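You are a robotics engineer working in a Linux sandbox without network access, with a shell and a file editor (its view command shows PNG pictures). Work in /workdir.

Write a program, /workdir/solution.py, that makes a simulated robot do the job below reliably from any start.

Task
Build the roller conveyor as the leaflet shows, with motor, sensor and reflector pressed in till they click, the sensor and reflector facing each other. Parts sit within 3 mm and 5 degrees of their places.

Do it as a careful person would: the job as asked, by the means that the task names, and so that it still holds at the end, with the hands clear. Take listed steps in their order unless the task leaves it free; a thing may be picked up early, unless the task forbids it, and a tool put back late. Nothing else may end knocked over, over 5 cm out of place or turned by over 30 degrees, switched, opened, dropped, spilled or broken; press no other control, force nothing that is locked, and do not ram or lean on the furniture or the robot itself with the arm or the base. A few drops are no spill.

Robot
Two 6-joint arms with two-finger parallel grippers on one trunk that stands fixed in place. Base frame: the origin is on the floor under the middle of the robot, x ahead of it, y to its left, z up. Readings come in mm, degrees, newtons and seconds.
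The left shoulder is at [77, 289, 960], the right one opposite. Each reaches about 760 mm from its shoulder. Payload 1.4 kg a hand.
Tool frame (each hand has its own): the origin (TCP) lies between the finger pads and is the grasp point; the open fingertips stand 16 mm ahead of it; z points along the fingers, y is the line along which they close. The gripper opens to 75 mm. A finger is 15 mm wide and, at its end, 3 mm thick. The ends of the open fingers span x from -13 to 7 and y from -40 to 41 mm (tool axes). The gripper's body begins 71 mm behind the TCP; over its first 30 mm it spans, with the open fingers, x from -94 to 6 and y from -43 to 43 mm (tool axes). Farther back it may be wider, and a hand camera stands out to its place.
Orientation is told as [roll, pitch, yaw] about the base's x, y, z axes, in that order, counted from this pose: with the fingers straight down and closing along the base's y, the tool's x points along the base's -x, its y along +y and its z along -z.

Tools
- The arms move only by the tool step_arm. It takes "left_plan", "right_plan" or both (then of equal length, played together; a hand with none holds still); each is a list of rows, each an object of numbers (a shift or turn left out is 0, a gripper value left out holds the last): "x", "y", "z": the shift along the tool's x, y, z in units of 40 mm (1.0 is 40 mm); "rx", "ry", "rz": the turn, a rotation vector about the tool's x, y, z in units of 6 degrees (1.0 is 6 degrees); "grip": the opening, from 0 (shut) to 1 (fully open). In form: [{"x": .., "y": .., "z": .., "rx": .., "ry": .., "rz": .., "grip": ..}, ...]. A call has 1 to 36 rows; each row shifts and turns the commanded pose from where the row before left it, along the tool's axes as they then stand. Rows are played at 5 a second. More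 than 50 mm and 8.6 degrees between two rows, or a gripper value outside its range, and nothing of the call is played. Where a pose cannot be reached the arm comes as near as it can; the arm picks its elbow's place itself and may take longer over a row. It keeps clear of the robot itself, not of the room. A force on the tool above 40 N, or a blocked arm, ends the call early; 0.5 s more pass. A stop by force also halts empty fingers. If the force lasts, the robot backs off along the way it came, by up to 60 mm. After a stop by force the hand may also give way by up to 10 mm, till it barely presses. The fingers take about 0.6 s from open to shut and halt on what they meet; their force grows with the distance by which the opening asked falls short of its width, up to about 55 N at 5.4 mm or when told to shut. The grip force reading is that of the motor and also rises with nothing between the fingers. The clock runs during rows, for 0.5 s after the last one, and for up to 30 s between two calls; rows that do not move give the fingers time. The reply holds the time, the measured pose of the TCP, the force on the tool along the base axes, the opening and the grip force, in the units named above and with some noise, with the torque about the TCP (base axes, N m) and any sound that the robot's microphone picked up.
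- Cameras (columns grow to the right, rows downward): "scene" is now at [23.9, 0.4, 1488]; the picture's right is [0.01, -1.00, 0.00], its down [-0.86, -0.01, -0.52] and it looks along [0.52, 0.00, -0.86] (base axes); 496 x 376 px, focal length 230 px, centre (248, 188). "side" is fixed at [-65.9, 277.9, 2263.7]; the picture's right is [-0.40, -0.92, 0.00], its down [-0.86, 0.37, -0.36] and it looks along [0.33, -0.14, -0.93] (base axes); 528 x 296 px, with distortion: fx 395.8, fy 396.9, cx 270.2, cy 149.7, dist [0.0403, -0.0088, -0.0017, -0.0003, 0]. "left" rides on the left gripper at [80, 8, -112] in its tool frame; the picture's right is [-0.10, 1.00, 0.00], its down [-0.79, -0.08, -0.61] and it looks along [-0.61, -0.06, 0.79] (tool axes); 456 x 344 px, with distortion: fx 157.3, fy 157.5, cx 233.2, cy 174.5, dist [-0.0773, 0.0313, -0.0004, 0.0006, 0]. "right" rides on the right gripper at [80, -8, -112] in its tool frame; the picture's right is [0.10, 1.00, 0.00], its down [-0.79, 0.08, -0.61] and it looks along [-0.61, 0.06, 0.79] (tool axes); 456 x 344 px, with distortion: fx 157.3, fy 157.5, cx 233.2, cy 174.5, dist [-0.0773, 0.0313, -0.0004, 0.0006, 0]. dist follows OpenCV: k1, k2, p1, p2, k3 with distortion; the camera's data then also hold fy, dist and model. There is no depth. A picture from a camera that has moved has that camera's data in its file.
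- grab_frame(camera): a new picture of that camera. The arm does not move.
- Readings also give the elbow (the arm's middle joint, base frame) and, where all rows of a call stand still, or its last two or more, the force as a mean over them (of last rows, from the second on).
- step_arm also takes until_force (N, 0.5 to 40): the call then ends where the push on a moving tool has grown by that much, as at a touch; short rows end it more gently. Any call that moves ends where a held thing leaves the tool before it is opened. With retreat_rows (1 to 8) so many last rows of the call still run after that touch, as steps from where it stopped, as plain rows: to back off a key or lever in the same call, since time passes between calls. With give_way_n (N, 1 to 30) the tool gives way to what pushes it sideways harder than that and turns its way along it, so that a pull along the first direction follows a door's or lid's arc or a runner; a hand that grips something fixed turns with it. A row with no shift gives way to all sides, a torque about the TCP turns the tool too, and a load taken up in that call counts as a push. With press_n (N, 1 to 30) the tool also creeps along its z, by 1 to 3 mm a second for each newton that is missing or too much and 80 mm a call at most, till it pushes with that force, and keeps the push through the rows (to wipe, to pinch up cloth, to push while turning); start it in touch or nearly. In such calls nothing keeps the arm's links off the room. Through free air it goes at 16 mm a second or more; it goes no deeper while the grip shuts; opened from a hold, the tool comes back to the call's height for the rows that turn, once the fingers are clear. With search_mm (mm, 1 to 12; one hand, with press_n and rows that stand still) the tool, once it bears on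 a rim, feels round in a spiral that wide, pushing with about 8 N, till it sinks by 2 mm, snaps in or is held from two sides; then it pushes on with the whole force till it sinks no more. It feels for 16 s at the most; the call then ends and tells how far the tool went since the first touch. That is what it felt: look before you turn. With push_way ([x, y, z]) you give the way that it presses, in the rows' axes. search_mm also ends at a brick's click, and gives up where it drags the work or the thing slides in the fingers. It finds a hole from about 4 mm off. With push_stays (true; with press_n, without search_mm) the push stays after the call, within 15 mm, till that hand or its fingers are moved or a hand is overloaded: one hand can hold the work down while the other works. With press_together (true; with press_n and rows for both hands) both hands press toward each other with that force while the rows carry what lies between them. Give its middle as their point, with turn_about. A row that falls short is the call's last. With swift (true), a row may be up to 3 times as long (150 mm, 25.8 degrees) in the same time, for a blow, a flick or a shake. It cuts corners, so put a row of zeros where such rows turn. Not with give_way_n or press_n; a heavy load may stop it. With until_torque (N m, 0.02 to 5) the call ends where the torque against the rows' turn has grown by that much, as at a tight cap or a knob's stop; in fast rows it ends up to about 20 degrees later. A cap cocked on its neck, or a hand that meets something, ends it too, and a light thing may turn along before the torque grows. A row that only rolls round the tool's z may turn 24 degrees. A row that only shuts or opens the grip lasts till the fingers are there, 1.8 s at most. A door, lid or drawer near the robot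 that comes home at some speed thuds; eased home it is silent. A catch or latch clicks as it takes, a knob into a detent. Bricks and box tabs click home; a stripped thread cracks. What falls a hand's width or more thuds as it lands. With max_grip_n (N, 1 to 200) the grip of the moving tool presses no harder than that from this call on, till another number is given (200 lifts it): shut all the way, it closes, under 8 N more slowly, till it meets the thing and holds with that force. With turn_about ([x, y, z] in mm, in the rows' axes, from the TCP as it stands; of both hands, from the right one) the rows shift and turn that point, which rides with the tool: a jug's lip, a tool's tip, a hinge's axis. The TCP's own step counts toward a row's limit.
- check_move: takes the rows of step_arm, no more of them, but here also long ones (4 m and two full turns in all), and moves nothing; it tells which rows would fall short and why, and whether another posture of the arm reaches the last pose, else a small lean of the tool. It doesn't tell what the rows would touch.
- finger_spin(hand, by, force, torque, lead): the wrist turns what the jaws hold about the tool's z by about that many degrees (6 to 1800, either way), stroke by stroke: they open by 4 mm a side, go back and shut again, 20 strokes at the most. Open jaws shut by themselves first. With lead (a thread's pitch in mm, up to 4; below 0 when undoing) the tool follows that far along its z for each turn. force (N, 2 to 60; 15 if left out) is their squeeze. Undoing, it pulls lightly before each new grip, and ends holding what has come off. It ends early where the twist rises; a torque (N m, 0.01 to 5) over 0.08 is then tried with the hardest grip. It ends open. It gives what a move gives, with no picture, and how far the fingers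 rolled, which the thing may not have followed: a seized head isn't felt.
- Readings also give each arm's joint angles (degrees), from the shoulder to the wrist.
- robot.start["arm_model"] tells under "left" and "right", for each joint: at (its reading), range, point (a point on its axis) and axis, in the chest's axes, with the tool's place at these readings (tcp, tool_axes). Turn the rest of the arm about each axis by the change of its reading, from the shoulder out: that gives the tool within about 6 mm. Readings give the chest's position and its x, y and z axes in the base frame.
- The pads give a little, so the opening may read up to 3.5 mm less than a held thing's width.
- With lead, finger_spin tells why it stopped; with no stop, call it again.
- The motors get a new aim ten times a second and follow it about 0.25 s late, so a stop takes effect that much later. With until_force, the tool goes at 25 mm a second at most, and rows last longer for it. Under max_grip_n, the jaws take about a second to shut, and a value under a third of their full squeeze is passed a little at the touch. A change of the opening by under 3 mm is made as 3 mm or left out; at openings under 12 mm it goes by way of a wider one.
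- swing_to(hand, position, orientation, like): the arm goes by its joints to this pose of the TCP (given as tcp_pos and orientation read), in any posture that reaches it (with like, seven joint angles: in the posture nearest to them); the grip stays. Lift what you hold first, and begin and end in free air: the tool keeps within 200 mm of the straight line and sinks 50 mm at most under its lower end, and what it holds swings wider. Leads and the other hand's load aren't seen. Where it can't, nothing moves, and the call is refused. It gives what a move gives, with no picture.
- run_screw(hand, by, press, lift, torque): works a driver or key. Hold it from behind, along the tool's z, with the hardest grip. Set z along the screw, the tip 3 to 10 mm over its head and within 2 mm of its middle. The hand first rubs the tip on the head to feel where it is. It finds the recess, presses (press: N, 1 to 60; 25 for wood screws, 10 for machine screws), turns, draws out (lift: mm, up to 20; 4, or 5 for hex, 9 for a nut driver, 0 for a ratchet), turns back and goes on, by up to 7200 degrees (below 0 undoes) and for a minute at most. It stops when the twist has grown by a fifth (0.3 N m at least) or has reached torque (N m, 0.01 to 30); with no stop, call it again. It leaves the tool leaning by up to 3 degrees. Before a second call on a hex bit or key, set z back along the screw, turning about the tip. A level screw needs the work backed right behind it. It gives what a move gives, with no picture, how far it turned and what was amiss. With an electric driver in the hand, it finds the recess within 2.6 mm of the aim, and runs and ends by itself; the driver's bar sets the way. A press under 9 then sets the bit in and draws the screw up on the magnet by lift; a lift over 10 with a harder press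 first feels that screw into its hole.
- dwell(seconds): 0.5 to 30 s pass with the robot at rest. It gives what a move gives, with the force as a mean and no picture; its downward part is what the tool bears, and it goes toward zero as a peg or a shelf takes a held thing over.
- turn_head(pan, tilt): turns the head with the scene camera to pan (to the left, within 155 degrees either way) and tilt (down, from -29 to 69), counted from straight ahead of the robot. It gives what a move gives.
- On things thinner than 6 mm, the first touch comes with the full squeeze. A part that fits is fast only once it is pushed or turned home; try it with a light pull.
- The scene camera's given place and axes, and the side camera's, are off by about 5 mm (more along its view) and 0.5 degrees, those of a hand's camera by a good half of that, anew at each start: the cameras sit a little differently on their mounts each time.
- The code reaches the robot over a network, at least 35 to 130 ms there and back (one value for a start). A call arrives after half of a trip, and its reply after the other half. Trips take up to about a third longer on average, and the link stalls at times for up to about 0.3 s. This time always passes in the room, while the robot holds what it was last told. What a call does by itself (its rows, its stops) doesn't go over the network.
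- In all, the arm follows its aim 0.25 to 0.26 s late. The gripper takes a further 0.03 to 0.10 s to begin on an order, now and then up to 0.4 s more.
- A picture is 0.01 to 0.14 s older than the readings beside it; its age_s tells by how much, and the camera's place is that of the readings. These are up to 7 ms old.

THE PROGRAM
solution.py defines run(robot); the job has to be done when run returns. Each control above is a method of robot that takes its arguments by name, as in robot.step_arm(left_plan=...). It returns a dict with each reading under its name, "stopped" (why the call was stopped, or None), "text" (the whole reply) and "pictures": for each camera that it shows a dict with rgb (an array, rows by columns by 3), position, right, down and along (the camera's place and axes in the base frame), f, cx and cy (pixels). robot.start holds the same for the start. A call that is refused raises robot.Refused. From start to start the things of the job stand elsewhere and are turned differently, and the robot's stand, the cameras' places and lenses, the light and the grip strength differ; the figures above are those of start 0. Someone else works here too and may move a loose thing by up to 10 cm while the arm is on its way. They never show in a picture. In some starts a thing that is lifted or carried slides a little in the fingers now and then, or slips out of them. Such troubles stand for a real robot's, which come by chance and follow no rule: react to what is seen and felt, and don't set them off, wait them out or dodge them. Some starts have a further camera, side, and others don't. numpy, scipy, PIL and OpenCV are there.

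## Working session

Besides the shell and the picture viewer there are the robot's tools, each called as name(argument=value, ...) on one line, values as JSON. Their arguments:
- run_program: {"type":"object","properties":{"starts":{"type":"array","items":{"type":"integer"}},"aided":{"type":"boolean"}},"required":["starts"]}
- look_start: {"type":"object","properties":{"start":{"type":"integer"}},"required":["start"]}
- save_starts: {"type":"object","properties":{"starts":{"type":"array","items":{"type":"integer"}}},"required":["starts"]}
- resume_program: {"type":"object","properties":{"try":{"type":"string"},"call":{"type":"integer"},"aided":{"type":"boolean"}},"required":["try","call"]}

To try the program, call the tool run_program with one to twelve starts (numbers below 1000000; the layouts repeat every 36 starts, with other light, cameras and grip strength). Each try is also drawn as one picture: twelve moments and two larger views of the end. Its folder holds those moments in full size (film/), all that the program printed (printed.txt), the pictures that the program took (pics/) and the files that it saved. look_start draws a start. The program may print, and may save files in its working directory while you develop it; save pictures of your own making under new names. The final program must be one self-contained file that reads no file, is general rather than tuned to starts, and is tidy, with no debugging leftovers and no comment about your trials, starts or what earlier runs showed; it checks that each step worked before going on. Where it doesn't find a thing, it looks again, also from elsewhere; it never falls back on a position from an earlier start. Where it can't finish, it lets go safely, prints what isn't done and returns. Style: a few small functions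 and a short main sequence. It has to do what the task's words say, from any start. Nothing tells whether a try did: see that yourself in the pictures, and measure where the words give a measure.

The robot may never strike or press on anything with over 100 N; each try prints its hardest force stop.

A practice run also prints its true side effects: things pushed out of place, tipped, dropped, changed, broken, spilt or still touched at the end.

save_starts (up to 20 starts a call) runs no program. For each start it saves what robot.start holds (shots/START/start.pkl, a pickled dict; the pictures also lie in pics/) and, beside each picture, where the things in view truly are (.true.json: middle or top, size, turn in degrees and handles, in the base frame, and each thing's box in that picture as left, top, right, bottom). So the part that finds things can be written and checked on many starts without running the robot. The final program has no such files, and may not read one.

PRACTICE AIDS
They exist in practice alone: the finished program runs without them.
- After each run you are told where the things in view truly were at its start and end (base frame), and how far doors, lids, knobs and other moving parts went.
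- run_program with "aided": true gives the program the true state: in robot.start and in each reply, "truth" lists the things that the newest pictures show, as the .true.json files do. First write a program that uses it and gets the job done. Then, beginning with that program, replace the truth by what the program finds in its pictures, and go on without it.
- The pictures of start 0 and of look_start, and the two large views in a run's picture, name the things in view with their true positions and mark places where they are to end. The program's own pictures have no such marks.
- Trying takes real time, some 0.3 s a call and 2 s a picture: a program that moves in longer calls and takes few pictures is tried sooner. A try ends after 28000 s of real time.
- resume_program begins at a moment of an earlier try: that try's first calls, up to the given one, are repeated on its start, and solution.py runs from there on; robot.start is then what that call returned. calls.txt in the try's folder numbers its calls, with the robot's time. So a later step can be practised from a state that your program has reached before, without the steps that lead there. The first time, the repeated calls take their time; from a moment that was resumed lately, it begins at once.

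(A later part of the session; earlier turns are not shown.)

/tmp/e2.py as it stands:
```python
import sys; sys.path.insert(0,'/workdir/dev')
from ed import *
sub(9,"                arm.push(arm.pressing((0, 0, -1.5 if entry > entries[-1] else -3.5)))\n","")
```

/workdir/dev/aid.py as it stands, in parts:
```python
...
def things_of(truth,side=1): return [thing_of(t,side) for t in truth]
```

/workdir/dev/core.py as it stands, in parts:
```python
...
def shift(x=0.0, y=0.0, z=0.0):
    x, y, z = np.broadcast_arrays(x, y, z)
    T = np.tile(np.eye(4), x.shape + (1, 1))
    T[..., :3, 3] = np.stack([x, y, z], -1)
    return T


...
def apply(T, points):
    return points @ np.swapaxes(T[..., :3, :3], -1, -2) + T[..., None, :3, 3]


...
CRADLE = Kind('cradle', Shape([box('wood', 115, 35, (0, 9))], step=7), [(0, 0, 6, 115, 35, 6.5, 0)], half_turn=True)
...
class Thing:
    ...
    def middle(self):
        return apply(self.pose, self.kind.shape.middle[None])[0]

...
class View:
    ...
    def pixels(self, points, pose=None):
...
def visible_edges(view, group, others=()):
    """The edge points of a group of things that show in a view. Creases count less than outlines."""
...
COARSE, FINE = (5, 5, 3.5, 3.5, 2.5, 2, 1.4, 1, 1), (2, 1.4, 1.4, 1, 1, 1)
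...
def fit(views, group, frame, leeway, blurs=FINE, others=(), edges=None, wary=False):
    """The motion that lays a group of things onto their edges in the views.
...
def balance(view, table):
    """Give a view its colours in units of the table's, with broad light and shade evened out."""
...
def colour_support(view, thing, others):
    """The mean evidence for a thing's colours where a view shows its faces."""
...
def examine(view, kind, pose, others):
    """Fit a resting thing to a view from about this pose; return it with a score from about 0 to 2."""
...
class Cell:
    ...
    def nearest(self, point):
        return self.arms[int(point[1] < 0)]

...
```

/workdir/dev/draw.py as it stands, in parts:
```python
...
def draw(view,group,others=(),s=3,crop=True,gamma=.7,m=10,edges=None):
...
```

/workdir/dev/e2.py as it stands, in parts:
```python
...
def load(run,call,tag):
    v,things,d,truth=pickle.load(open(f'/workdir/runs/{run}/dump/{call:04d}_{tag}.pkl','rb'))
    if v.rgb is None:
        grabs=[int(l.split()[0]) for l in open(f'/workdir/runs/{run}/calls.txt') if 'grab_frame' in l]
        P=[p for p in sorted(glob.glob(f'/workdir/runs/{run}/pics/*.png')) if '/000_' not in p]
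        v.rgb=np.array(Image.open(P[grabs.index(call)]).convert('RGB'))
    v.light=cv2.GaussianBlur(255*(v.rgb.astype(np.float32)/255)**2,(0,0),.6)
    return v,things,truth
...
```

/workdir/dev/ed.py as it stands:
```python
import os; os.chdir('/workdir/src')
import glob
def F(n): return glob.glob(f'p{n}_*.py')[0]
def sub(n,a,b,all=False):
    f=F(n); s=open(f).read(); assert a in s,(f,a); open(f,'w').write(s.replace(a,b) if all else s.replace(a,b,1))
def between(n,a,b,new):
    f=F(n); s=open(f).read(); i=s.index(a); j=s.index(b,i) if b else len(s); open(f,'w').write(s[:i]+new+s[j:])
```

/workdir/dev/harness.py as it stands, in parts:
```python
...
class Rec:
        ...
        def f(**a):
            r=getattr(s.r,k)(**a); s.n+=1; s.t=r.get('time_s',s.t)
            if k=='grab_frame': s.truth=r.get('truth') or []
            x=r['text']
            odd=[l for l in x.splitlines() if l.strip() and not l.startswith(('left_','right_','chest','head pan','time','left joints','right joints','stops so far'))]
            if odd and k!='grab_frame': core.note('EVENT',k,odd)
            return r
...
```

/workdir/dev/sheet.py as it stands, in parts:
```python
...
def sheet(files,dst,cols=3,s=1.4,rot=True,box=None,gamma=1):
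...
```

```bash
cd /workdir/runs; for s in 36 37 38 39 41 46 48 52 53 55 64 66; do echo "== $s"; grep -E " (DROP|seek|TROUBLE|offered|taken|room) " 032_start$s/notes.txt | awk '!/ room / || /\] \[.* .*\]$/' | grep -vE "room \[[0-9.a-z]*\] " | cut -c1-170 | head -22; done
```

```text
== 36
165 374s DROP motor [-33.2 -7.0 104.0]
165 374s TROUBLE forced drop
179 401s seek motor 0.81 ([323.0, 43.0, 762.0], -114.0, 168) [-0.2 0.1 -1.0] off [0.4 -3.2 -1.9]
389 835s DROP drive roller [-28.8 -6.3 80.0]
389 835s TROUBLE forced drop
403 864s seek drive roller 1.01 ([471.0, -19.0, 762.0], 174.0, 11) [-0.0 -0.0 1.0] off [0.1 -2.5 -0.9]
421 912s TROUBLE the drive roller is not in the fingers as it should be
447 974s TROUBLE the drive roller is not in the fingers as it should be
463 1019s TROUBLE the drive roller is not where it was
480 1050s seek drive roller 0.56 ([478.0, -7.0, 762.0], -175.0, 11) [-0.0 0.0 1.0] off [3.2 -2.1 -2.5]
504 1122s TROUBLE the drive roller is not in the fingers as it should be
531 1187s TROUBLE the drive roller is not in the fingers as it should be
552 1228s seek drive roller 0.54 ([462.0, -15.0, 762.0], 5.0, 101) [0.0 0.0 1.0] off [1.8 -3.3 -1.2]
662 1491s seek drive roller 0.70 ([462.0, -15.0, 762.0], 5.0, 101) [-0.1 -0.1 1.0] off [2.3 -3.4 -3.8]
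662 1491s TROUBLE the drive roller is not where it was
== 37
205 463s DROP side frame [-17.9 -18.5 58.9]
205 463s TROUBLE forced drop
222 494s seek side frame 0.81 ([349.0, 114.0, 785.0], 3.0, 92) [-0.2 1.0 -0.0] off [-5.5 -10.5 -0.9]
293 658s offered 0.40 [-0.6 -0.7 2.5 0.5 0.3 0.2]
295 660s offered 0.45 [-2.1 0.8 -0.1 2.5 1.6 0.3]
297 664s taken 5.70
474 934s DROP steel roller [-7.6 -39.0 103.1]
474 934s TROUBLE forced drop
488 964s seek steel roller 0.52 ([342.0, 93.0, 762.0], 104.0, 135) [0.0 0.0 1.0] off [5.3 52.0 61.2]
580 1185s seek steel roller 0.40 ([420.0, -451.0, 751.0], -179.0, 0) [0.7 -0.0 0.7] off [-137.7 96.1 35.8]
616 1263s seek steel roller 0.69 ([342.0, 93.0, 762.0], 104.0, 135) [0.0 0.0 1.0] off [39.9 52.0 -5.3]
632 1302s TROUBLE the right arm was held up
646 1326s seek steel roller 0.58 ([510.0, -260.0, 751.0], -110.0, 12) [-0.1 -0.0 1.0] off [-2.4 -7.7 -2.9]
== 38
174 391s TROUBLE the side frame is not where it was
302 606s DROP side frame [-25.0 -2.3 94.6]
302 606s TROUBLE forced drop
316 634s seek side frame 0.72 ([402.0, 25.0, 772.0], -76.0, 89) [0.0 1.0 0.1] off [1.6 -0.4 -2.1]
322 679s TROUBLE the side frame is not where it was
351 747s offered 0.77 [-1.3 -2.0 -2.5 0.6 -0.3 -0.6]
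353 749s offered 0.70 [-0.1 -2.1 -3.6 0.8 -0.4 -0.7]
355 753s taken 5.90
488 964s DROP steel roller [6.0 23.7 57.8]
488 964s TROUBLE forced drop
505 995s seek steel roller 0.65 ([426.0, 73.0, 762.0], -139.0, 70) [-0.1 -0.0 1.0] off [-69.2 -75.1 -2.3]
== 39
135 295s DROP motor [0.7 4.1 62.5]
135 295s TROUBLE forced drop
152 325s seek motor 1.01 ([444.0, 137.0, 771.0], -99.0, 10) [-0.1 -0.0 1.0] off [2.0 -0.5 -0.1]
279 512s TROUBLE the side frame is not where it was
367 673s DROP drive roller [-28.7 -1.6 72.5]
367 673s TROUBLE forced drop
381 701s seek drive roller 0.97 ([469.0, 54.0, 762.0], -2.0, 53) [-0.0 -0.0 1.0] off [-0.3 0.0 3.0]
397 747s TROUBLE the drive roller is not in the fingers as it should be
423 809s TROUBLE the drive roller is not in the fingers as it should be
445 856s TROUBLE something is in the way to the drive roller
472 921s TROUBLE the drive roller is not in the fingers as it should be
497 989s TROUBLE the drive roller is not in the fingers as it should be
527 1064s TROUBLE the drive roller is not in the fingers as it should be
554 1128s TROUBLE the drive roller is not in the fingers as it should be
583 1195s TROUBLE the drive roller is not in the fingers as it should be
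== 41
111 254s room [28.28 22.06] [motor end stop]
153 349s TROUBLE the motor is not in the fingers as it should be
316 687s DROP side frame [39.6 35.8 61.4]
316 687s TROUBLE forced drop
333 719s seek side frame 0.59 ([437.0, 81.0, 776.0], -166.0, 71) [-0.0 -0.8 -0.6] off [8.0 1.9 -0.5]
355 793s TROUBLE the side frame is not in the fingers as it should be
375 830s seek side frame 0.56 ([433.0, 97.0, 765.0], -158.0, 90) [0.0 -0.6 -0.8] off [8.3 1.9 -0.1]
375 830s TROUBLE the side frame is not where it was
391 894s TROUBLE the left arm was held up
402 928s offered 0.23 [-0.4 -2.5 3.3 -4.8 -1.0 0.4]
402 928s TROUBLE the side frame does not show in the fingers
413 968s offered 0.35 [-1.6 1.8 3.1 -0.4 1.6 1.5]
415 971s offered 0.29 [-2.4 2.3 -0.0 0.6 0.2 1.5]
420 980s TROUBLE the right arm was held up
422 983s TROUBLE the left arm was held up
439 1018s seek side frame 0.11 ([361.0, -25.0, 786.0], -12.0, 0) [0.0 -1.0 -0.2] off [45.5 192.6 -58.7]
484 1154s seek sensor 0.36 ([465.0, -468.0, 769.0], -81.0, 85) [0.9 0.0 -0.5] off [-72.4 286.1 -21.1]
505 1207s seek sensor 0.68 ([465.0, -468.0, 769.0], -81.0, 85) [1.0 0.2 -0.1] off [6.1 -4.5 -26.4]
567 1366s seek side frame 0.66 ([361.0, -25.0, 786.0], -12.0, 0) [0.0 -0.4 0.9] off [11.2 13.2 4.0]
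611 1465s TROUBLE the bed is not where it was
625 1500s TROUBLE the bed is not where it was
== 46
198 460s DROP side frame [46.4 -35.3 70.2]
198 460s TROUBLE forced drop
215 491s seek side frame 0.69 ([440.0, 93.0, 780.0], -180.0, 91) [-0.1 1.0 0.0] off [-1.2 1.8 -2.8]
227 542s TROUBLE the left arm was held up
244 573s seek side frame 0.61 ([441.0, 86.0, 765.0], -176.0, 90) [-0.1 0.9 -0.4] off [-1.1 -2.2 13.2]
266 651s TROUBLE the side frame is not in the fingers as it should be
403 878s TROUBLE the side frame is not in the fingers as it should be
425 925s TROUBLE the left arm was held up
439 952s seek side frame 0.74 ([447.0, 90.0, 768.0], -177.0, 90) [-0.0 1.0 0.1] off [-1.3 2.8 -2.4]
456 1030s offered 0.69 [-0.7 -2.2 1.1 0.1 -0.1 -0.2]
459 1034s offered 0.65 [0.0 -1.1 0.4 0.2 -0.2 -0.3]
461 1038s taken 5.90
586 1267s TROUBLE the drive roller does not go in
655 1363s TROUBLE the right arm does not reach
812 1582s TROUBLE the drive roller does not go in
886 1725s DROP steel roller [34.1 87.3 53.3]
886 1725s TROUBLE forced drop
901 1756s seek steel roller 0.57 ([469.0, 134.0, 762.0], 54.0, 56) [-0.1 -0.0 1.0] off [-2.8 1.6 3.0]
913 1784s TROUBLE the steel roller is not where it was
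== 48
169 394s TROUBLE the motor is not where it was
189 442s DROP motor [-11.0 10.3 83.2]
189 442s TROUBLE forced drop
206 473s seek motor 1.06 ([479.0, 155.0, 773.0], -74.0, 0) [-0.0 -0.0 1.0] off [-0.6 4.6 -1.7]
362 740s DROP drive roller [-3.8 10.7 65.1]
362 740s TROUBLE forced drop
379 772s seek drive roller 0.95 ([482.0, 143.0, 812.0], 69.0, 135) [0.0 -0.0 1.0] off [-0.8 5.3 -0.7]
== 52
171 368s TROUBLE the side frame is not where it was
194 412s DROP side frame [-11.2 -7.9 83.6]
194 412s TROUBLE forced drop
208 439s seek side frame 0.42 ([384.0, -12.0, 786.0], -32.0, 0) [-0.0 -0.3 0.9] off [7.3 9.2 4.4]
321 754s seek side frame 0.65 ([384.0, -12.0, 786.0], -32.0, 0) [-0.0 0.0 1.0] off [1.9 2.9 1.5]
382 875s TROUBLE the left arm was held up
560 1109s TROUBLE the side frame does not go in
593 1183s seek side frame 0.60 ([413.0, -1.0, 775.0], -49.0, 74) [0.0 1.0 0.3] off [4.3 -1.8 0.8]
593 1183s TROUBLE the side frame is not where it was
752 1402s TROUBLE the side frame does not go in
925 1615s TROUBLE the side frame does not go in
1134 1891s TROUBLE the side frame does not go in
1301 2098s TROUBLE the side frame does not go in
== 53
122 275s TROUBLE the right arm was held up
139 305s seek motor 1.12 ([602.0, -58.0, 755.0], 1.0, 175) [0.1 -0.1 -1.0] off [-8.4 -3.3 -0.6]
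157 335s seek steel roller 0.53 ([415.0, -72.0, 759.0], -93.0, 6) [0.0 -0.0 1.0] off [-7.3 -4.7 -10.5]
266 590s seek steel roller 0.33 ([415.0, -72.0, 759.0], -93.0, 6) [0.7 0.0 0.8] off [-21.2 39.6 29.5]
266 590s TROUBLE not found: steel roller
290 633s seek steel roller 0.54 ([415.0, -72.0, 759.0], -93.0, 6) [-0.4 0.0 0.9] off [-9.6 -0.5 11.1]
398 877s seek steel roller 0.28 ([415.0, -72.0, 759.0], -93.0, 6) [0.6 -0.1 0.8] off [-31.1 42.7 26.5]
398 877s TROUBLE not found: steel roller
422 921s seek steel roller 0.46 ([415.0, -72.0, 759.0], -93.0, 6) [0.3 0.0 1.0] off [-13.8 1.8 10.9]
523 1152s seek steel roller 0.32 ([415.0, -72.0, 759.0], -93.0, 6) [0.7 0.0 0.7] off [-20.7 39.1 29.3]
523 1152s TROUBLE not found: steel roller
547 1195s seek steel roller 0.49 ([415.0, -72.0, 759.0], -93.0, 6) [-0.0 0.0 1.0] off [-7.4 -5.0 -11.3]
660 1462s seek steel roller 0.16 ([415.0, -72.0, 759.0], -93.0, 6) [0.7 -0.1 0.7] off [-20.5 57.3 35.1]
660 1462s TROUBLE not found: steel roller
675 1496s room [70.32 63.89] [motor sensor]
722 1609s TROUBLE the motor is not in the fingers as it should be
755 1686s TROUBLE the motor is not in the fingers as it should be
783 1756s TROUBLE the motor is not in the fingers as it should be
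794 1779s room [100.22 90.97] [motor reflector]
== 55
109 244s room [30.34 15.80] [motor end stop]
228 503s TROUBLE the left arm was held up
245 529s seek side frame 0.70 ([348.0, 566.0, 754.0], 91.0, 90) [0.0 1.0 -0.0] off [6.8 -2.7 -0.6]
263 587s offered 0.62 [0.1 -5.8 0.8 1.6 0.1 -2.5]
265 590s offered 0.76 [0.4 -6.1 0.6 1.1 0.1 -3.4]
267 594s taken 5.90
302 685s DROP side frame [-40.2 29.2 67.0]
302 685s TROUBLE forced drop
319 714s seek side frame 0.61 ([524.0, 225.0, 774.0], 60.0, 74) [-0.0 -0.9 -0.5] off [6.2 -9.4 -8.6]
325 760s TROUBLE the side frame is not where it was
335 785s TROUBLE the side frame is not where it was
348 813s TROUBLE the side frame is not where it was
374 861s TROUBLE the side frame is not in the fingers as it should be
401 909s TROUBLE the side frame is not in the fingers as it should be
428 954s TROUBLE the side frame is not in the fingers as it should be
455 1004s TROUBLE the side frame is not in the fingers as it should be
== 64
203 421s DROP side frame [0.4 -28.6 92.8]
203 421s TROUBLE forced drop
217 449s seek side frame 0.52 ([467.0, 50.0, 782.0], 10.0, 92) [0.0 -0.8 -0.6] off [195.8 -70.0 -32.4]
332 783s seek side frame 0.47 ([467.0, 50.0, 782.0], 10.0, 92) [0.1 -0.8 -0.6] off [193.3 -76.5 -31.3]
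332 783s TROUBLE not found: side frame
448 1112s seek side frame 0.48 ([467.0, 50.0, 782.0], 10.0, 92) [0.0 -0.8 -0.6] off [196.2 -61.2 -32.9]
448 1112s TROUBLE not found: side frame
555 1422s seek side frame 0.46 ([467.0, 50.0, 782.0], 10.0, 92) [0.1 -0.8 -0.6] off [193.5 -77.9 -31.8]
555 1422s TROUBLE not found: side frame
672 1757s seek side frame 0.47 ([467.0, 50.0, 782.0], 10.0, 92) [0.1 -0.8 -0.6] off [195.7 -73.4 -33.3]
672 1757s TROUBLE not found: side frame
778 2056s seek side frame 0.28 ([467.0, 50.0, 782.0], 10.0, 92) [0.3 -0.6 0.7] off [40.6 -128.1 -7.8]
778 2056s TROUBLE not found: side frame
887 2368s seek side frame 0.46 ([467.0, 50.0, 782.0], 10.0, 92) [0.0 -0.8 -0.6] off [194.5 -77.2 -32.5]
887 2368s TROUBLE not found: side frame
997 2683s seek side frame 0.47 ([467.0, 50.0, 782.0], 10.0, 92) [0.0 -0.8 -0.6] off [195.2 -64.4 -32.5]
997 2683s TROUBLE not found: side frame
1116 3017s seek side frame 0.46 ([467.0, 50.0, 782.0], 10.0, 92) [0.0 -0.8 -0.6] off [195.4 -69.9 -33.1]
1116 3017s TROUBLE not found: side frame
== 66
207 480s DROP motor [42.1 21.3 58.5]
207 480s TROUBLE forced drop
224 509s seek motor 0.98 ([406.0, 139.0, 768.0], -102.0, 0) [0.0 -0.0 1.0] off [-5.6 6.6 0.9]
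230 521s TROUBLE the motor is not where it was
247 550s seek motor 1.03 ([406.0, 139.0, 768.0], -102.0, 0) [-0.0 -0.1 1.0] off [-6.1 6.2 1.8]
280 622s TROUBLE the motor lies another way round
440 912s DROP drive roller [-3.7 45.1 53.5]
440 912s TROUBLE forced drop
458 945s seek drive roller 1.11 ([370.0, 138.0, 814.0], 82.0, 14) [-0.1 -0.0 1.0] off [-6.9 7.4 7.6]
```

```bash
cd /workdir/runs; for p in "38 160 176" "39 266 281" "52 160 173" "48 150 171"; do set -- $p; echo "== $1"; awk -v a=$2 -v b=$3 '$1>=a && $1<=b' 032_start$1/notes.txt | grep -v EVENT | cut -c1-150 | tail -9; done; echo; awk '$1>=100 && $1<=160' 032_start53/notes.txt | cut -c1-170 | grep -v "refresh .* 1\.[0-9][0-9] [0-9.]* off" | head -50
```

```text
== 38
171 383s refresh side frame 1.00 0.89 0.63 off [6.5 -0.7 -2.6]
171 383s twins [0.88 0.91] [0 0] [1.79 1.79]
171 383s refresh side frame 0.76 0.79 1.28 off [5.1 -0.9 -1.2]
171 383s room [1.55] [side frame]
171 383s take side frame 1.55 left 45 26.00
174 391s refresh side frame 0.76 0.59 2.64 off [28.5 -2.0 -0.8]
174 391s twins [0.59 0.69] [0 0] [2.38 2.47]
174 391s refresh guide rail 0.91 1.16 0.68 off [5.5 0.3 -0.4]
174 391s TROUBLE the side frame is not where it was
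== 39
272 486s view 0.57 252.03 [-1.9 -2.0 1.3 -0.1 -0.4 -0.9]
272 486s check True 0.64 0 [0.2 0.5 -0.3 0.1 -0.3 -0.1] true [-1.0 58.0 34.7] err [1.0 -0.1 -0.2]
272 486s STEP 2 side frame
277 502s refresh side frame 1.00 0.66 2.40 off [1.8 1.0 5.2]
277 502s twins [0.66 0.38] [0 0] [1.19 0.66]
277 502s room [9.74] [side frame]
277 502s take side frame 9.74 left 76 44.00
279 512s refresh side frame 0.67 0.37 3.03 off [2.7 1.1 3.0]
279 512s TROUBLE the side frame is not where it was
== 52
168 360s twins [0.86 0.90] [0 0] [0.86 0.90]
168 360s refresh side frame 0.80 0.81 1.83 off [6.1 -0.2 0.0]
168 360s room [0.31] [side frame]
168 360s take side frame 0.31 left 16 26.00
171 368s refresh side frame 0.96 0.60 1.23 off [29.3 1.9 -0.1]
171 368s twins [0.60 0.75] [0 0] [1.50 1.61]
171 368s refresh guide rail 0.98 1.31 0.38 off [6.1 0.5 -0.3]
171 368s refresh side frame 0.93 1.01 0.63 off [6.6 0.1 0.2]
171 368s TROUBLE the side frame is not where it was
== 48
151 350s nudge [2.8 2.9 -2.1] [0.6 -0.1 -0.1] [-0.41 -0.00 0.00 -1.42 0.73 0.51]
152 351s nudge [2.4 1.9 -1.9] [0.4 -0.2 -0.3] [0.00 0.43 0.00 -1.21 -0.47 -0.18]
153 353s down 2 [-0.5 -0.0 -7.7 0.1 0.4 -0.2]
162 376s refresh motor 1.00 -0.61 3.84 off [14.3 -66.4 -0.0]
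166 386s find motor 0.80 0.92 [305.1 59.7 757.0] off [-0.9 2.7 -0.0]
169 394s refresh motor 1.00 1.01 3.83 off [-2.1 4.4 -1.5]
169 394s twins [1.01 0.78 0.74 0.82] [0.84 0.61 -0.08 0.65] [1.86 1.40 0.66 1.47]
169 394s spot [303.9 61.4 755.5] motor 1
169 394s TROUBLE the motor is not where it was

102 230s refresh steel roller 1.00 0.75 8.98 off [-11.6 -7.1 0.1]
102 230s twins [0.75] [0] [0.75]
102 230s refresh end stop 0.85 0.86 1.83 off [-10.0 -6.8 -0.2]
102 230s spot [415.4 -479.1 751.1] steel roller 1
105 236s twins [1.09 0.92 0.70 0.51] [0.86 0.42 0.09 -0.31] [3.31 2.08 1.05 0.17]
105 236s refresh steel roller 1.00 0.76 4.71 off [-15.0 -1.4 -1.8]
105 236s refresh sensor 0.95 0.75 3.37 off [-8.8 -1.3 -2.7]
105 236s refresh reflector 0.79 0.67 2.55 off [-9.8 -3.3 0.1]
105 236s room [27.10] [motor]
105 236s take motor 27.10 right 147 60.00
108 256s twins [1.07 0.61 0.38 0.54] [0.70 0.42 0.14 0.11] [5.07 3.12 1.56 0.82]
108 256s refresh sensor 0.72 0.51 4.18 off [-8.9 -1.3 1.3]
108 256s refresh steel roller 0.71 0.18 1.14 off [-13.5 -8.1 -1.0]
108 256s refresh reflector 1.00 0.69 4.07 off [-7.0 -3.5 2.4]
110 260s nudge [3.8 1.0 0.7] [0.1 -0.3 0.0] [0.00 0.00 0.00 -1.06 0.18 0.00]
111 260s close 30 0.68 122.41 [-0.2 0.2 1.1 -0.2 -0.0 -0.1]
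111 260s close 30 0.71 245.97 [0.1 -1.3 1.2 -0.1 0.0 0.0]
113 263s nudge [5.2 0.2 2.1] [0.1 -0.4 -0.0] [0.00 0.00 -1.07 -0.00 -0.34 0.30]
114 265s nudge [-4.0 -1.4 -3.1] [-0.0 0.4 -0.1] [0.00 0.63 -0.00 0.56 -0.20 0.00]
115 266s nudge [-4.1 -1.3 -2.5] [-0.0 0.3 -0.1] [0.00 0.00 0.97 0.00 -0.17 0.00]
116 266s close 0 0.64 117.72 [-0.2 1.2 0.0 0.5 -0.1 0.1]
116 266s close 0 0.67 366.23 [0.1 -0.5 0.4 0.1 0.0 -0.1]
116 266s twins [0.76 0.41 0.43 0.61] [0.57 0.49 0.22 0.13] [6.40 4.02 2.21 1.56]
117 267s nudge [-2.3 -1.2 -2.1] [0.1 0.2 -0.0] [0.00 0.00 0.72 0.00 -0.25 0.77]
118 269s nudge [5.5 0.2 3.4] [0.2 -0.4 -0.1] [0.00 -0.76 -0.00 -0.90 -0.34 -0.63]
119 270s nudge [-1.9 -0.6 -1.6] [0.1 0.3 0.0] [0.00 0.37 0.00 0.00 0.00 -0.73]
120 271s nudge [4.7 0.7 3.0] [0.2 -0.3 0.1] [0.00 -0.63 0.00 -0.72 0.00 0.00]
121 272s gripped 29.20 30 [-1.8 -0.8 -0.8 0.3 0.6 0.3]
122 275s EVENT step_arm [stopped in row 7 (right hand): the held thing left the tool; the commanded pose is now the measured one]
122 275s TROUBLE the right arm was held up
130 288s follow 1.23 0.25 off [-10.8 -2.6 0.0]
136 301s refresh steel roller 0.74 0.64 3.12 off [-15.5 -4.1 -1.2]
136 301s refresh sensor 1.00 0.90 4.15 off [-9.4 -0.7 -2.4]
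136 301s refresh reflector 1.00 0.70 4.91 off [-9.3 -2.7 -0.9]
139 305s refresh sensor 0.90 0.76 2.13 off [-10.4 0.3 -1.5]
139 305s refresh reflector 0.95 0.72 1.98 off [-10.3 -1.9 -0.6]
139 305s fallen [0 0.65 0.42 0.54 0.17 0.75 1.09 0.43 1.12 1.04 0.14 0.48 0.51 0.78 0.43 0.60 1.09]
139 305s seek motor 1.12 ([602.0, -58.0, 755.0], 1.0, 175) [0.1 -0.1 -1.0] off [-8.4 -3.3 -0.6]
142 312s refresh steel roller 0.95 0.32 7.95 off [-8.1 -8.8 -1.1]
142 312s refresh reflector 0.95 0.88 2.93 off [-9.0 -3.4 -0.3]
142 312s spot [401.4 -80.2 759.1] steel roller 1
145 317s refresh steel roller 0.95 0.39 5.37 off [-10.4 -8.6 -1.3]
145 317s refresh sensor 0.95 0.85 4.58 off [-8.6 -2.1 -1.8]
145 317s refresh reflector 0.95 0.89 1.24 off [-9.7 -3.6 0.3]
145 317s spot [401.4 -80.2 759.1] steel roller 2
148 322s refresh steel roller 0.95 0.57 5.69 off [-9.6 -5.4 -0.2]
148 322s twins [0.70] [0] [1.33]
148 322s refresh steel roller 0.96 0.46 3.63 off [-9.4 -0.2 -0.8]
148 322s refresh sensor 0.95 0.73 2.91 off [-9.4 -4.3 -1.1]
148 322s spot [405.4 -77.4 758.8] steel roller 3
```

```bash
cd /workdir/dev; cat pic.py; cat sk0.py; cat ce2.py; cat draw.py; python pic.py 3 1.2 032s53:142 032s53:145 032s53:148
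```

```text
import sys,glob,re,numpy as np
from PIL import Image
from sheet import sheet
def pic(run,call):
    d=f'/workdir/runs/{run}'; calls=[int(l.split()[0]) for l in open(d+'/calls.txt') if 'grab_frame' in l]
    fs=sorted((f for f in glob.glob(d+'/pics/*.png') if not f.split('/')[-1].startswith('000')),key=lambda f:int(f.split('/')[-1].split('_')[0]))
    return fs[calls.index(call)]
if __name__=='__main__':
    ims=[]
    for a in sys.argv[3:]:
        run,c=a.split(':'); f=pic(run.replace('s','_start'),int(c)); im=np.array(Image.open(f).convert('RGB')); ims.append(im if 'scene' in f else np.ascontiguousarray(im[::-1,::-1]))
    sheet(ims,'/workdir/view/a.png',int(sys.argv[1]),float(sys.argv[2]),False)
from e2 import *
import core,time
core.note=lambda *a,**k:print(*map(fmt,a))
def views(run,calls,cell,side):
    out=[]
    for c in calls:
        from pic import pic
        import json
        f=pic(run,c); d=json.load(open(f.replace('.png','.json'))); d=d.get('camera',d); d['rgb']=np.array(Image.open(f).convert('RGB'))
        v=View(d); arm=next(a for a in cell.arms if a.side in f); q=arm.model.solve(v.pose@inv(arm.mount)); v.pose=arm.camera(q); balance(v,arm.table); v.grounds=['table','slate']; out.append(v)
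    return out
cell,i,n=pickle.load(open('../runs/030_start28/step2.pkl','rb'))
cell.things.remove(cell.loose(FRAME)[0])
V=views('030_start28',[286],cell,'left'); t0=time.time()
t,s=find_fallen(V,FRAME,np.array([470,95])+AROUND,cell.rim,cell.things); print(s,t.pose.round(2),time.time()-t0)
Image.fromarray(draw(V[0],[t],s=3,m=40)[::-1,::-1]).save('../view/a.png')
part=t; cell.things.append(t); t0=time.time(); plan=plan_for(cell,part,STEPS[2]); k=plan.take(); print(k.cost,k.arm.side,k.grasp,FRAME.widths[k.grasp],time.time()-t0)
arm=k.arm; arm.load,arm.hold,arm.width=part,inv(FRAME.grips[k.grasp]),FRAME.widths[k.grasp]
P,g=plan.meeting(arm); print(P.round(2),g,time.time()-t0,arm.chain.solve(P@inv(arm.hold)).round(),arm.partner.chain.solve(P@FRAME.grips[g]).round())
import sys
from e2 import *
from sheet import sheet
ims=[]
for a in sys.argv[1:]:
    r,c,g=a.split(':'); v,t,_=load(r.replace('s','_start'),int(c),g)
    for z in zoom(v,t[:1],s=5,m=14):
        k=min(440/z.shape[0],680/z.shape[1]); ims.append(cv2.resize(np.ascontiguousarray(z),None,fx=k,fy=k,interpolation=cv2.INTER_AREA))
sheet(ims,'/workdir/view/a.png',2,1,False)
from core import *
def draw(view,group,others=(),s=3,crop=True,gamma=.7,m=10,edges=None):
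    im=cv2.resize((255*(view.rgb/255)**gamma).astype(np.uint8),None,fx=s,fy=s,interpolation=cv2.INTER_CUBIC); U=[]
    for t in group:
        e=visible_edges(view,[t],[o for o in list(group)+list(others) if o is not t])
        if not len(e.points): continue
        M=match(view,e,np.eye(4),t.pose,1); uv=view.pixels(e.points); U.append(uv)
        tr=M.weights/np.maximum(M.weights.max(),1e-9)
        for p,k,sz in zip(uv,M.weights,e.sizes):
            c=np.round((p+.5)*s-.5).astype(int)
            im[c[1]:c[1]+2,c[0]:c[0]+2]=(0,255,0) if k>.2*sz else (255,0,255)
    if crop and U:
        U=np.concatenate(U); lo=np.maximum(U.min(0)-m,0)*s; hi=(U.max(0)+m)*s
        im=im[int(lo[1]):int(hi[1]),int(lo[0]):int(hi[0])]
    return np.ascontiguousarray(im)
```

View /workdir/view/a.png

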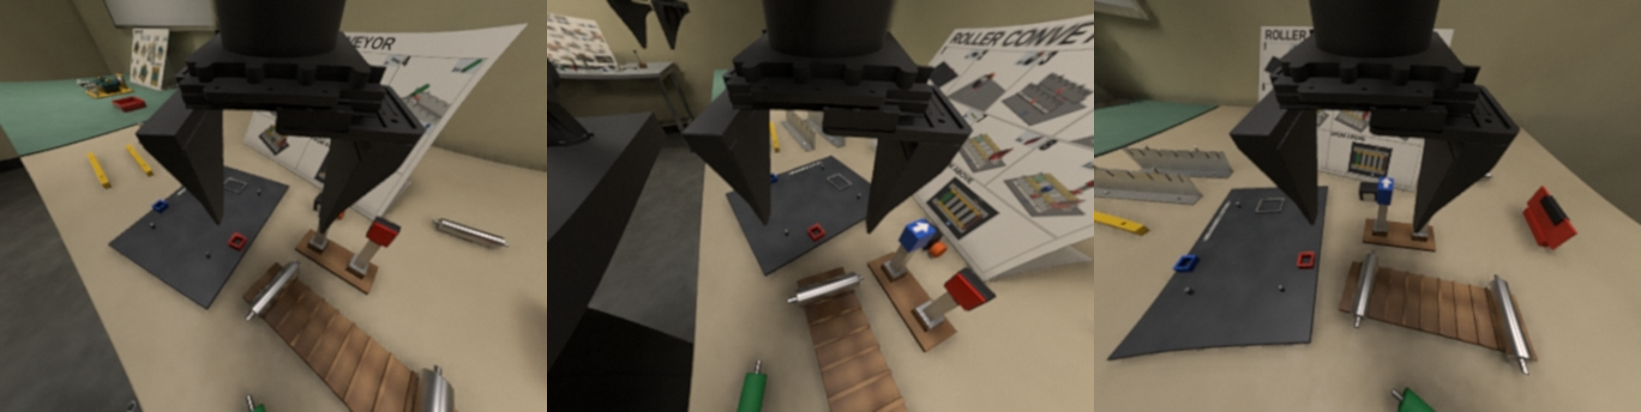

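```bash
cd /workdir/dev; cat e2.py | head -30; cat aid.py; sed -n 1,142p ../src/p5_vision.py
```

```text
from harness import *
from PIL import Image
import glob
def load(run,call,tag):
    v,things,d,truth=pickle.load(open(f'/workdir/runs/{run}/dump/{call:04d}_{tag}.pkl','rb'))
    if v.rgb is None:
        grabs=[int(l.split()[0]) for l in open(f'/workdir/runs/{run}/calls.txt') if 'grab_frame' in l]
        P=[p for p in sorted(glob.glob(f'/workdir/runs/{run}/pics/*.png')) if '/000_' not in p]
        v.rgb=np.array(Image.open(P[grabs.index(call)]).convert('RGB'))
    v.light=cv2.GaussianBlur(255*(v.rgb.astype(np.float32)/255)**2,(0,0),.6)
    return v,things,truth
def zoom(v,things,s=8,m=25,group=None):
    uv=v.pixels(apply(things[0].pose,things[0].kind.shape.corners)); lo=np.maximum(uv.min(0)-m,0).astype(int)*s; hi=(uv.max(0)+m).astype(int)*s
    return [draw(v,g,s=s,crop=False)[lo[1]:hi[1],lo[0]:hi[0]][::-1,::-1] for g in ([],things)]
if __name__=='__main__':
    from sheet import sheet
    ims=[]
    for r,c in (('017_start14',118),('017_start24',67)):
        v,t,_=load(r,c,'bed'); ims+=zoom(v,t,s=7,m=18)
    sheet([np.ascontiguousarray(i) for i in ims],'/workdir/view/a.png',2,1,False)
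from core import *
KINDS={'conveyor bed':BED,'drive roller':DRIVE_ROLLER,'steel roller':ROLLER,'end stop':STOP,'gear motor':MOTOR,'guide rail':RAIL,'light sensor':SENSOR,'reflector':REFLECTOR,'post stand':STAND,'roller cradle':CRADLE,'side frame':FRAME}
def thing_of(t,side=1):
    k=KINDS.get(t['name'],LEAFLET); c=t['centre']; z=t['foot_top_z'][0]; y=t['yaw']
    if k in(ROLLER,DRIVE_ROLLER): T=flat(*c,y+90)
    elif k is FRAME: T=flat(c[0],c[1],c[2]-34.85,y+180)@shift(y=-11.5)
    elif k is MOTOR:
        T=flat(*c,y-90)@turn('x',side*t['tilt'])@shift(-8.5,0,-17)
    elif k in(STOP,SENSOR,REFLECTOR): T=flat(c[0],c[1],z,y+(90 if k is SENSOR else -90))
    elif k is BED: T=flat(c[0],c[1],z+11.3,y)
    elif k is LEAFLET: T=flat(c[0],c[1],740,y+90)@shift(-96)
    else: T=flat(c[0],c[1],z,y)
    return Thing(k,T)
def things_of(truth,side=1): return [thing_of(t,side) for t in truth]
# ---------------------------------------------------------------- fitting shapes to the edges in pictures

def camera_pose(picture):
    u, _, v = np.linalg.svd(np.array([picture[k] for k in ('right', 'down', 'along')]).T)
    T = shift(*picture['position'])
    T[:3, :3] = u @ v
    return T


class View:
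    """A picture with its camera, and a mask of the pixels that show the room."""

    def __init__(self, picture):
        self.rgb, self.pose = picture['rgb'], camera_pose(picture)
        self.f = np.array([picture['f'], picture.get('fy', picture['f'])])
        self.centre = np.array([picture['cx'], picture['cy']]) - 0.5
        self.dist = np.array(picture.get('dist', np.zeros(5)), float)
        self.grounds = ['table']      # the colours against which things are looked for
        self.light = cv2.GaussianBlur(255 * (self.rgb.astype(np.float32) / 255) ** 2, (0, 0), 0.6)
        rows, columns = np.indices(self.rgb.shape[:2])
        self.mask = np.uint8(norm((np.dstack([columns, rows]) - self.centre) / self.f, axis=2) < 1.25)
        self.mask[:3] = self.mask[-3:] = self.mask[:, :3] = self.mask[:, -3:] = 0

    def pixels(self, points, pose=None):
        x, y, z = np.moveaxis(apply(inv(self.pose if pose is None else pose), points), -1, 0)
        x, y = np.clip(np.array([x, y]) / np.maximum(z, 1e-3), -9, 9)
        r = np.minimum(x * x + y * y, 4)
        k1, k2, p1, p2, k3 = self.dist
        g = 1 + r * (k1 + r * (k2 + r * k3))
        return np.stack([x * g + 2 * p1 * x * y + p2 * (r + 2 * x * x),
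                         y * g + p1 * (r + 2 * y * y) + 2 * p2 * x * y], -1) * self.f + self.centre

    def outline(self, points, mask, value=0, grow=2):
        """Paint the outline of a convex body into a mask."""
        hull = cv2.convexHull(self.pixels(points).round().astype(np.int32))
        cv2.fillConvexPoly(mask, hull, value)
        cv2.polylines(mask, [hull], True, value, 2 * grow + 1)

    def cover(self, balls):
        """Mask out what lies behind these balls."""
        star = np.array(list(itertools.product((-1, 0, 1), repeat=3)))
        star = star / np.maximum(norm(star, axis=1), 1)[:, None]
        for ball in balls[apply(inv(self.pose), balls[:, :3])[:, 2] > balls[:, 3] + 10]:
            self.outline(ball[:3] + (ball[3] + 2) * star, self.mask, grow=1)


def sample(image, pixels, how=cv2.INTER_LINEAR):
    grid = np.atleast_3d(pixels.T).T if pixels.ndim == 2 else pixels
    values = cv2.remap(image, np.ascontiguousarray(grid, np.float32), None, how) if pixels.size else image[:1, :0]
    return values[0] if pixels.ndim == 2 else values


def unhidden(view, points, things):
    """Which of these points the camera can see past the hand and the things."""
    seen = sample(view.mask, view.pixels(points), cv2.INTER_NEAREST) > 0
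    for thing in things:
        shape, back = thing.kind.shape, inv(thing.pose)
        eye, local = (back @ view.pose)[:3, 3], apply(back, points)
        rays = (local - eye) / norm(local - eye, axis=1)[:, None]
        near = np.flatnonzero(seen & (norm(np.cross(rays, shape.middle - eye), axis=1) < shape.radius))
        if len(near):
            seen[near] = ~shape.hides(eye, local[near])
    return seen


Edges = namedtuple('Edges', 'points tangents lengths sizes')


def visible_edges(view, group, others=()):
    """The edge points of a group of things that show in a view. Creases count less than outlines."""
    rows = []
    for thing in group:
        shape = thing.kind.shape
        a, b = (((inv(thing.pose) @ view.pose)[:3, 3] - shape.points) * shape.normals).sum(-1)
        shown = np.where(shape.smooth, a * b < 0, (a > 0) | (b > 0))
        rows.append(np.c_[apply(thing.pose, shape.points), shape.tangents @ thing.pose[:3, :3].T, shape.lengths,
                          np.where((a * b < 0) | shape.drawn, 1, 0.3)][shown])
    rows = np.concatenate(rows)
    rows = rows[unhidden(view, rows[:, :3], [*group, *others])]
    return Edges(rows[:, :3], rows[:, 3:6], rows[:, 6], rows[:, 7])


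def nearest_edge(view, pixels, normals, blur):
    """How far along each normal the likeliest edge lies, and how far to trust it."""
    steps = np.arange(-int(2.5 * blur + 2), int(2.5 * blur + 2) + 0.1, 0.5)
    lines, aside = pixels[:, None] + steps[:, None] * normals[:, None], normals[:, None, ::-1] * [-1.2, 1.2]
    light = sum(sample(view.light, lines + k * aside) for k in (-1, 0, 1)) / 3
    slope = norm(light[:, 2:] - light[:, :-2], axis=2) / 1.73
    a, b, c = slope[:, :-2], slope[:, 1:-1], slope[:, 2:]
    peak = (b > a) & (b >= c)
    offsets = steps[2:-2] + 0.25 * peak * (c - a) / np.maximum(2 * b - a - c, 1e-6)
    contrast = b / (2 * light[:, 2:-2].mean(2) + 12.5)
    trust = peak * contrast ** 2 / (contrast ** 2 + 0.035 ** 2) * np.exp(-0.5 * (offsets / blur) ** 2)
    rank = trust * np.sqrt(contrast)
    best = np.arange(len(rank)), rank.argmax(1)
    return offsets[best], trust[best] * rank[best] / (rank.sum(1) + 1e-9)


Match = namedtuple('Match', 'slopes offsets weights size')


def match(view, edges, motion, frame, blur):
    """Compare edge points, moved by a motion, with the picture. Slopes are pixels per twist of the moved frame."""
    if not len(edges.points):
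        return Match(np.zeros((0, 6)), np.zeros(0), np.zeros(0), 0.0)
    local, frame = apply(inv(frame), edges.points), motion @ frame
    pixels = view.pixels(apply(frame, local + 0.1 * np.eye(4)[:, None, 1:]))
    pixels, slopes = pixels[0], np.moveaxis(pixels[1:] - pixels[0], 0, -1) * 10
    along = (slopes @ (edges.tangents @ (inv(motion) @ frame)[:3, :3])[..., None])[..., 0]
    scale = norm(along, axis=1) + 1e-9
    normals = along[:, ::-1] * [1, -1] / scale[:, None]
    offsets, trust = nearest_edge(view, pixels, normals, blur)
    across, sizes = (normals[:, None] @ slopes)[:, 0], edges.sizes * np.minimum(scale * edges.lengths / 3, 1.5)
    return Match(np.c_[across, np.cross(local, across)], offsets, trust * sizes, sizes.sum())


Fit = namedtuple('Fit', 'motion quality size information')
COARSE, FINE = (5, 5, 3.5, 3.5, 2.5, 2, 1.4, 1, 1), (2, 1.4, 1.4, 1, 1, 1)


def doubt(view, frame):
    """The covariance that remains however many edges one view matches: mostly of the distance."""
    sight = np.r_[(inv(frame) @ view.pose)[:3, 3], 0, 0, 0]
    return np.diag(np.repeat([0.3, 0.017], 3) ** 2) + np.outer(sight, sight) * 0.02 ** 2


def fit(views, group, frame, leeway, blurs=FINE, others=(), edges=None, wary=False):
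    """The motion that lays a group of things onto their edges in the views.

    The leeway tells how far, in mm and degrees along the axes of the frame, the group is likely to be off."""
    prior, state = np.diag(1 / (np.array(leeway) * np.repeat([1, np.pi / 180], 3)) ** 2), np.eye(4)
    edges = edges or [visible_edges(view, group, others) for view in views]
    for blur in blurs:
        matches = [match(view, e, frame @ state @ inv(frame), frame, blur) for view, e in zip(views, edges)]
        information, pull = np.zeros((6, 6)), -prior @ untwist(state)
        for view, m in zip(views, matches):
            weighted = m.slopes.T * m.weights / blur ** 2
            weighted = np.linalg.solve(np.eye(6) + wary * weighted @ m.slopes @ doubt(view, frame), weighted)
            information, pull = information + weighted @ m.slopes, pull + weighted @ m.offsets
        state = state @ twist(np.linalg.solve(information + prior, pull))
    size = sum(m.size for m in matches)
    return Fit(frame @ state @ inv(frame), sum(m.weights.sum() for m in matches) / (size + 1e-9), size, information)
```

```bash
cd /workdir/dev; cat > sk1.py <<'EOF'
from e2 import *
import core,sys
core.note=lambda *a,**k:None
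def seekdump(run,call):
    V,kind,spot,cell,found,truth=pickle.load(open(f'/workdir/runs/{run}/dump/{call:04d}_seek.pkl','rb'))
    for v in V:
        v.light=cv2.GaussianBlur(255*(v.rgb.astype(np.float32)/255)**2,(0,0),.6); balance(v,cell.nearest(spot).table)
    return V,kind,spot,cell,found,truth
def show(V,things,others=(),m=30,path='/workdir/view/a.png',cols=3):
    from sheet import sheet
    ims=[]
    for g in things:
      for v in V:
        uv=v.pixels(apply(g.pose,g.kind.shape.corners)); s=5; lo=np.maximum(uv.min(0)-m,0).astype(int)*s; hi=(uv.max(0)+m).astype(int)*s
        z=np.ascontiguousarray(draw(v,[g],others,s=s,crop=False)[lo[1]:hi[1],lo[0]:hi[0]][::-1,::-1])
        if z.size: k=min(330/z.shape[0],500/z.shape[1]); ims.append(cv2.resize(z,None,fx=k,fy=k,interpolation=cv2.INTER_AREA))
    sheet(ims,path,cols,1,False)
if __name__=='__main__':
    V,kind,spot,cell,found,truth=seekdump('032_start53',157)
    T=things_of(truth); t=min((t for t in T if t.kind is kind),key=lambda t:norm(t.middle-spot)); t.pose=shift(-10,-4)@t.pose
    print([(x.kind.name,x.middle.round()) for x in cell.things if x.kind in (CRADLE,ROLLER)],[x.middle for x in T if x.kind is CRADLE])
    for v in V:
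        th,s=examine(v,kind,t.pose,cell.things); f=fit([v],[th],shift(*th.middle),(1,1,1,1,1,1),FINE,cell.things)
        e=visible_edges(v,[th],cell.things)
        print(round(s,2),'q',round(f.quality,2),'col',round(colour_support(v,th,cell.things),2),'shown',np.sqrt(e.lengths@e.sizes/(kind.shape.lengths@np.where(kind.shape.smooth,.1,.45))).round(2),(th.middle-t.middle).round(1))
    show(V,[th],cell.things)
EOF
python sk1.py
```

```text
[('cradle', array([ 400., -162.,  744.])), ('steel roller', array([ 692., -281.,  750.])), ('steel roller', array([ 396., -254.,  758.])), ('steel roller', array([ 415., -479.,  751.]))] [array([ 410. , -158. ,  744.5])]
0.64 q 0.56 col 0.03 shown 1.11 [ 1.4 -0.3 -0.5]
0.47 q 0.46 col -0.02 shown 1.12 [ 0.6 -0.6 -0.4]
0.42 q 0.52 col -0.08 shown 1.09 [-0.5 -3.8 -1.1]
```

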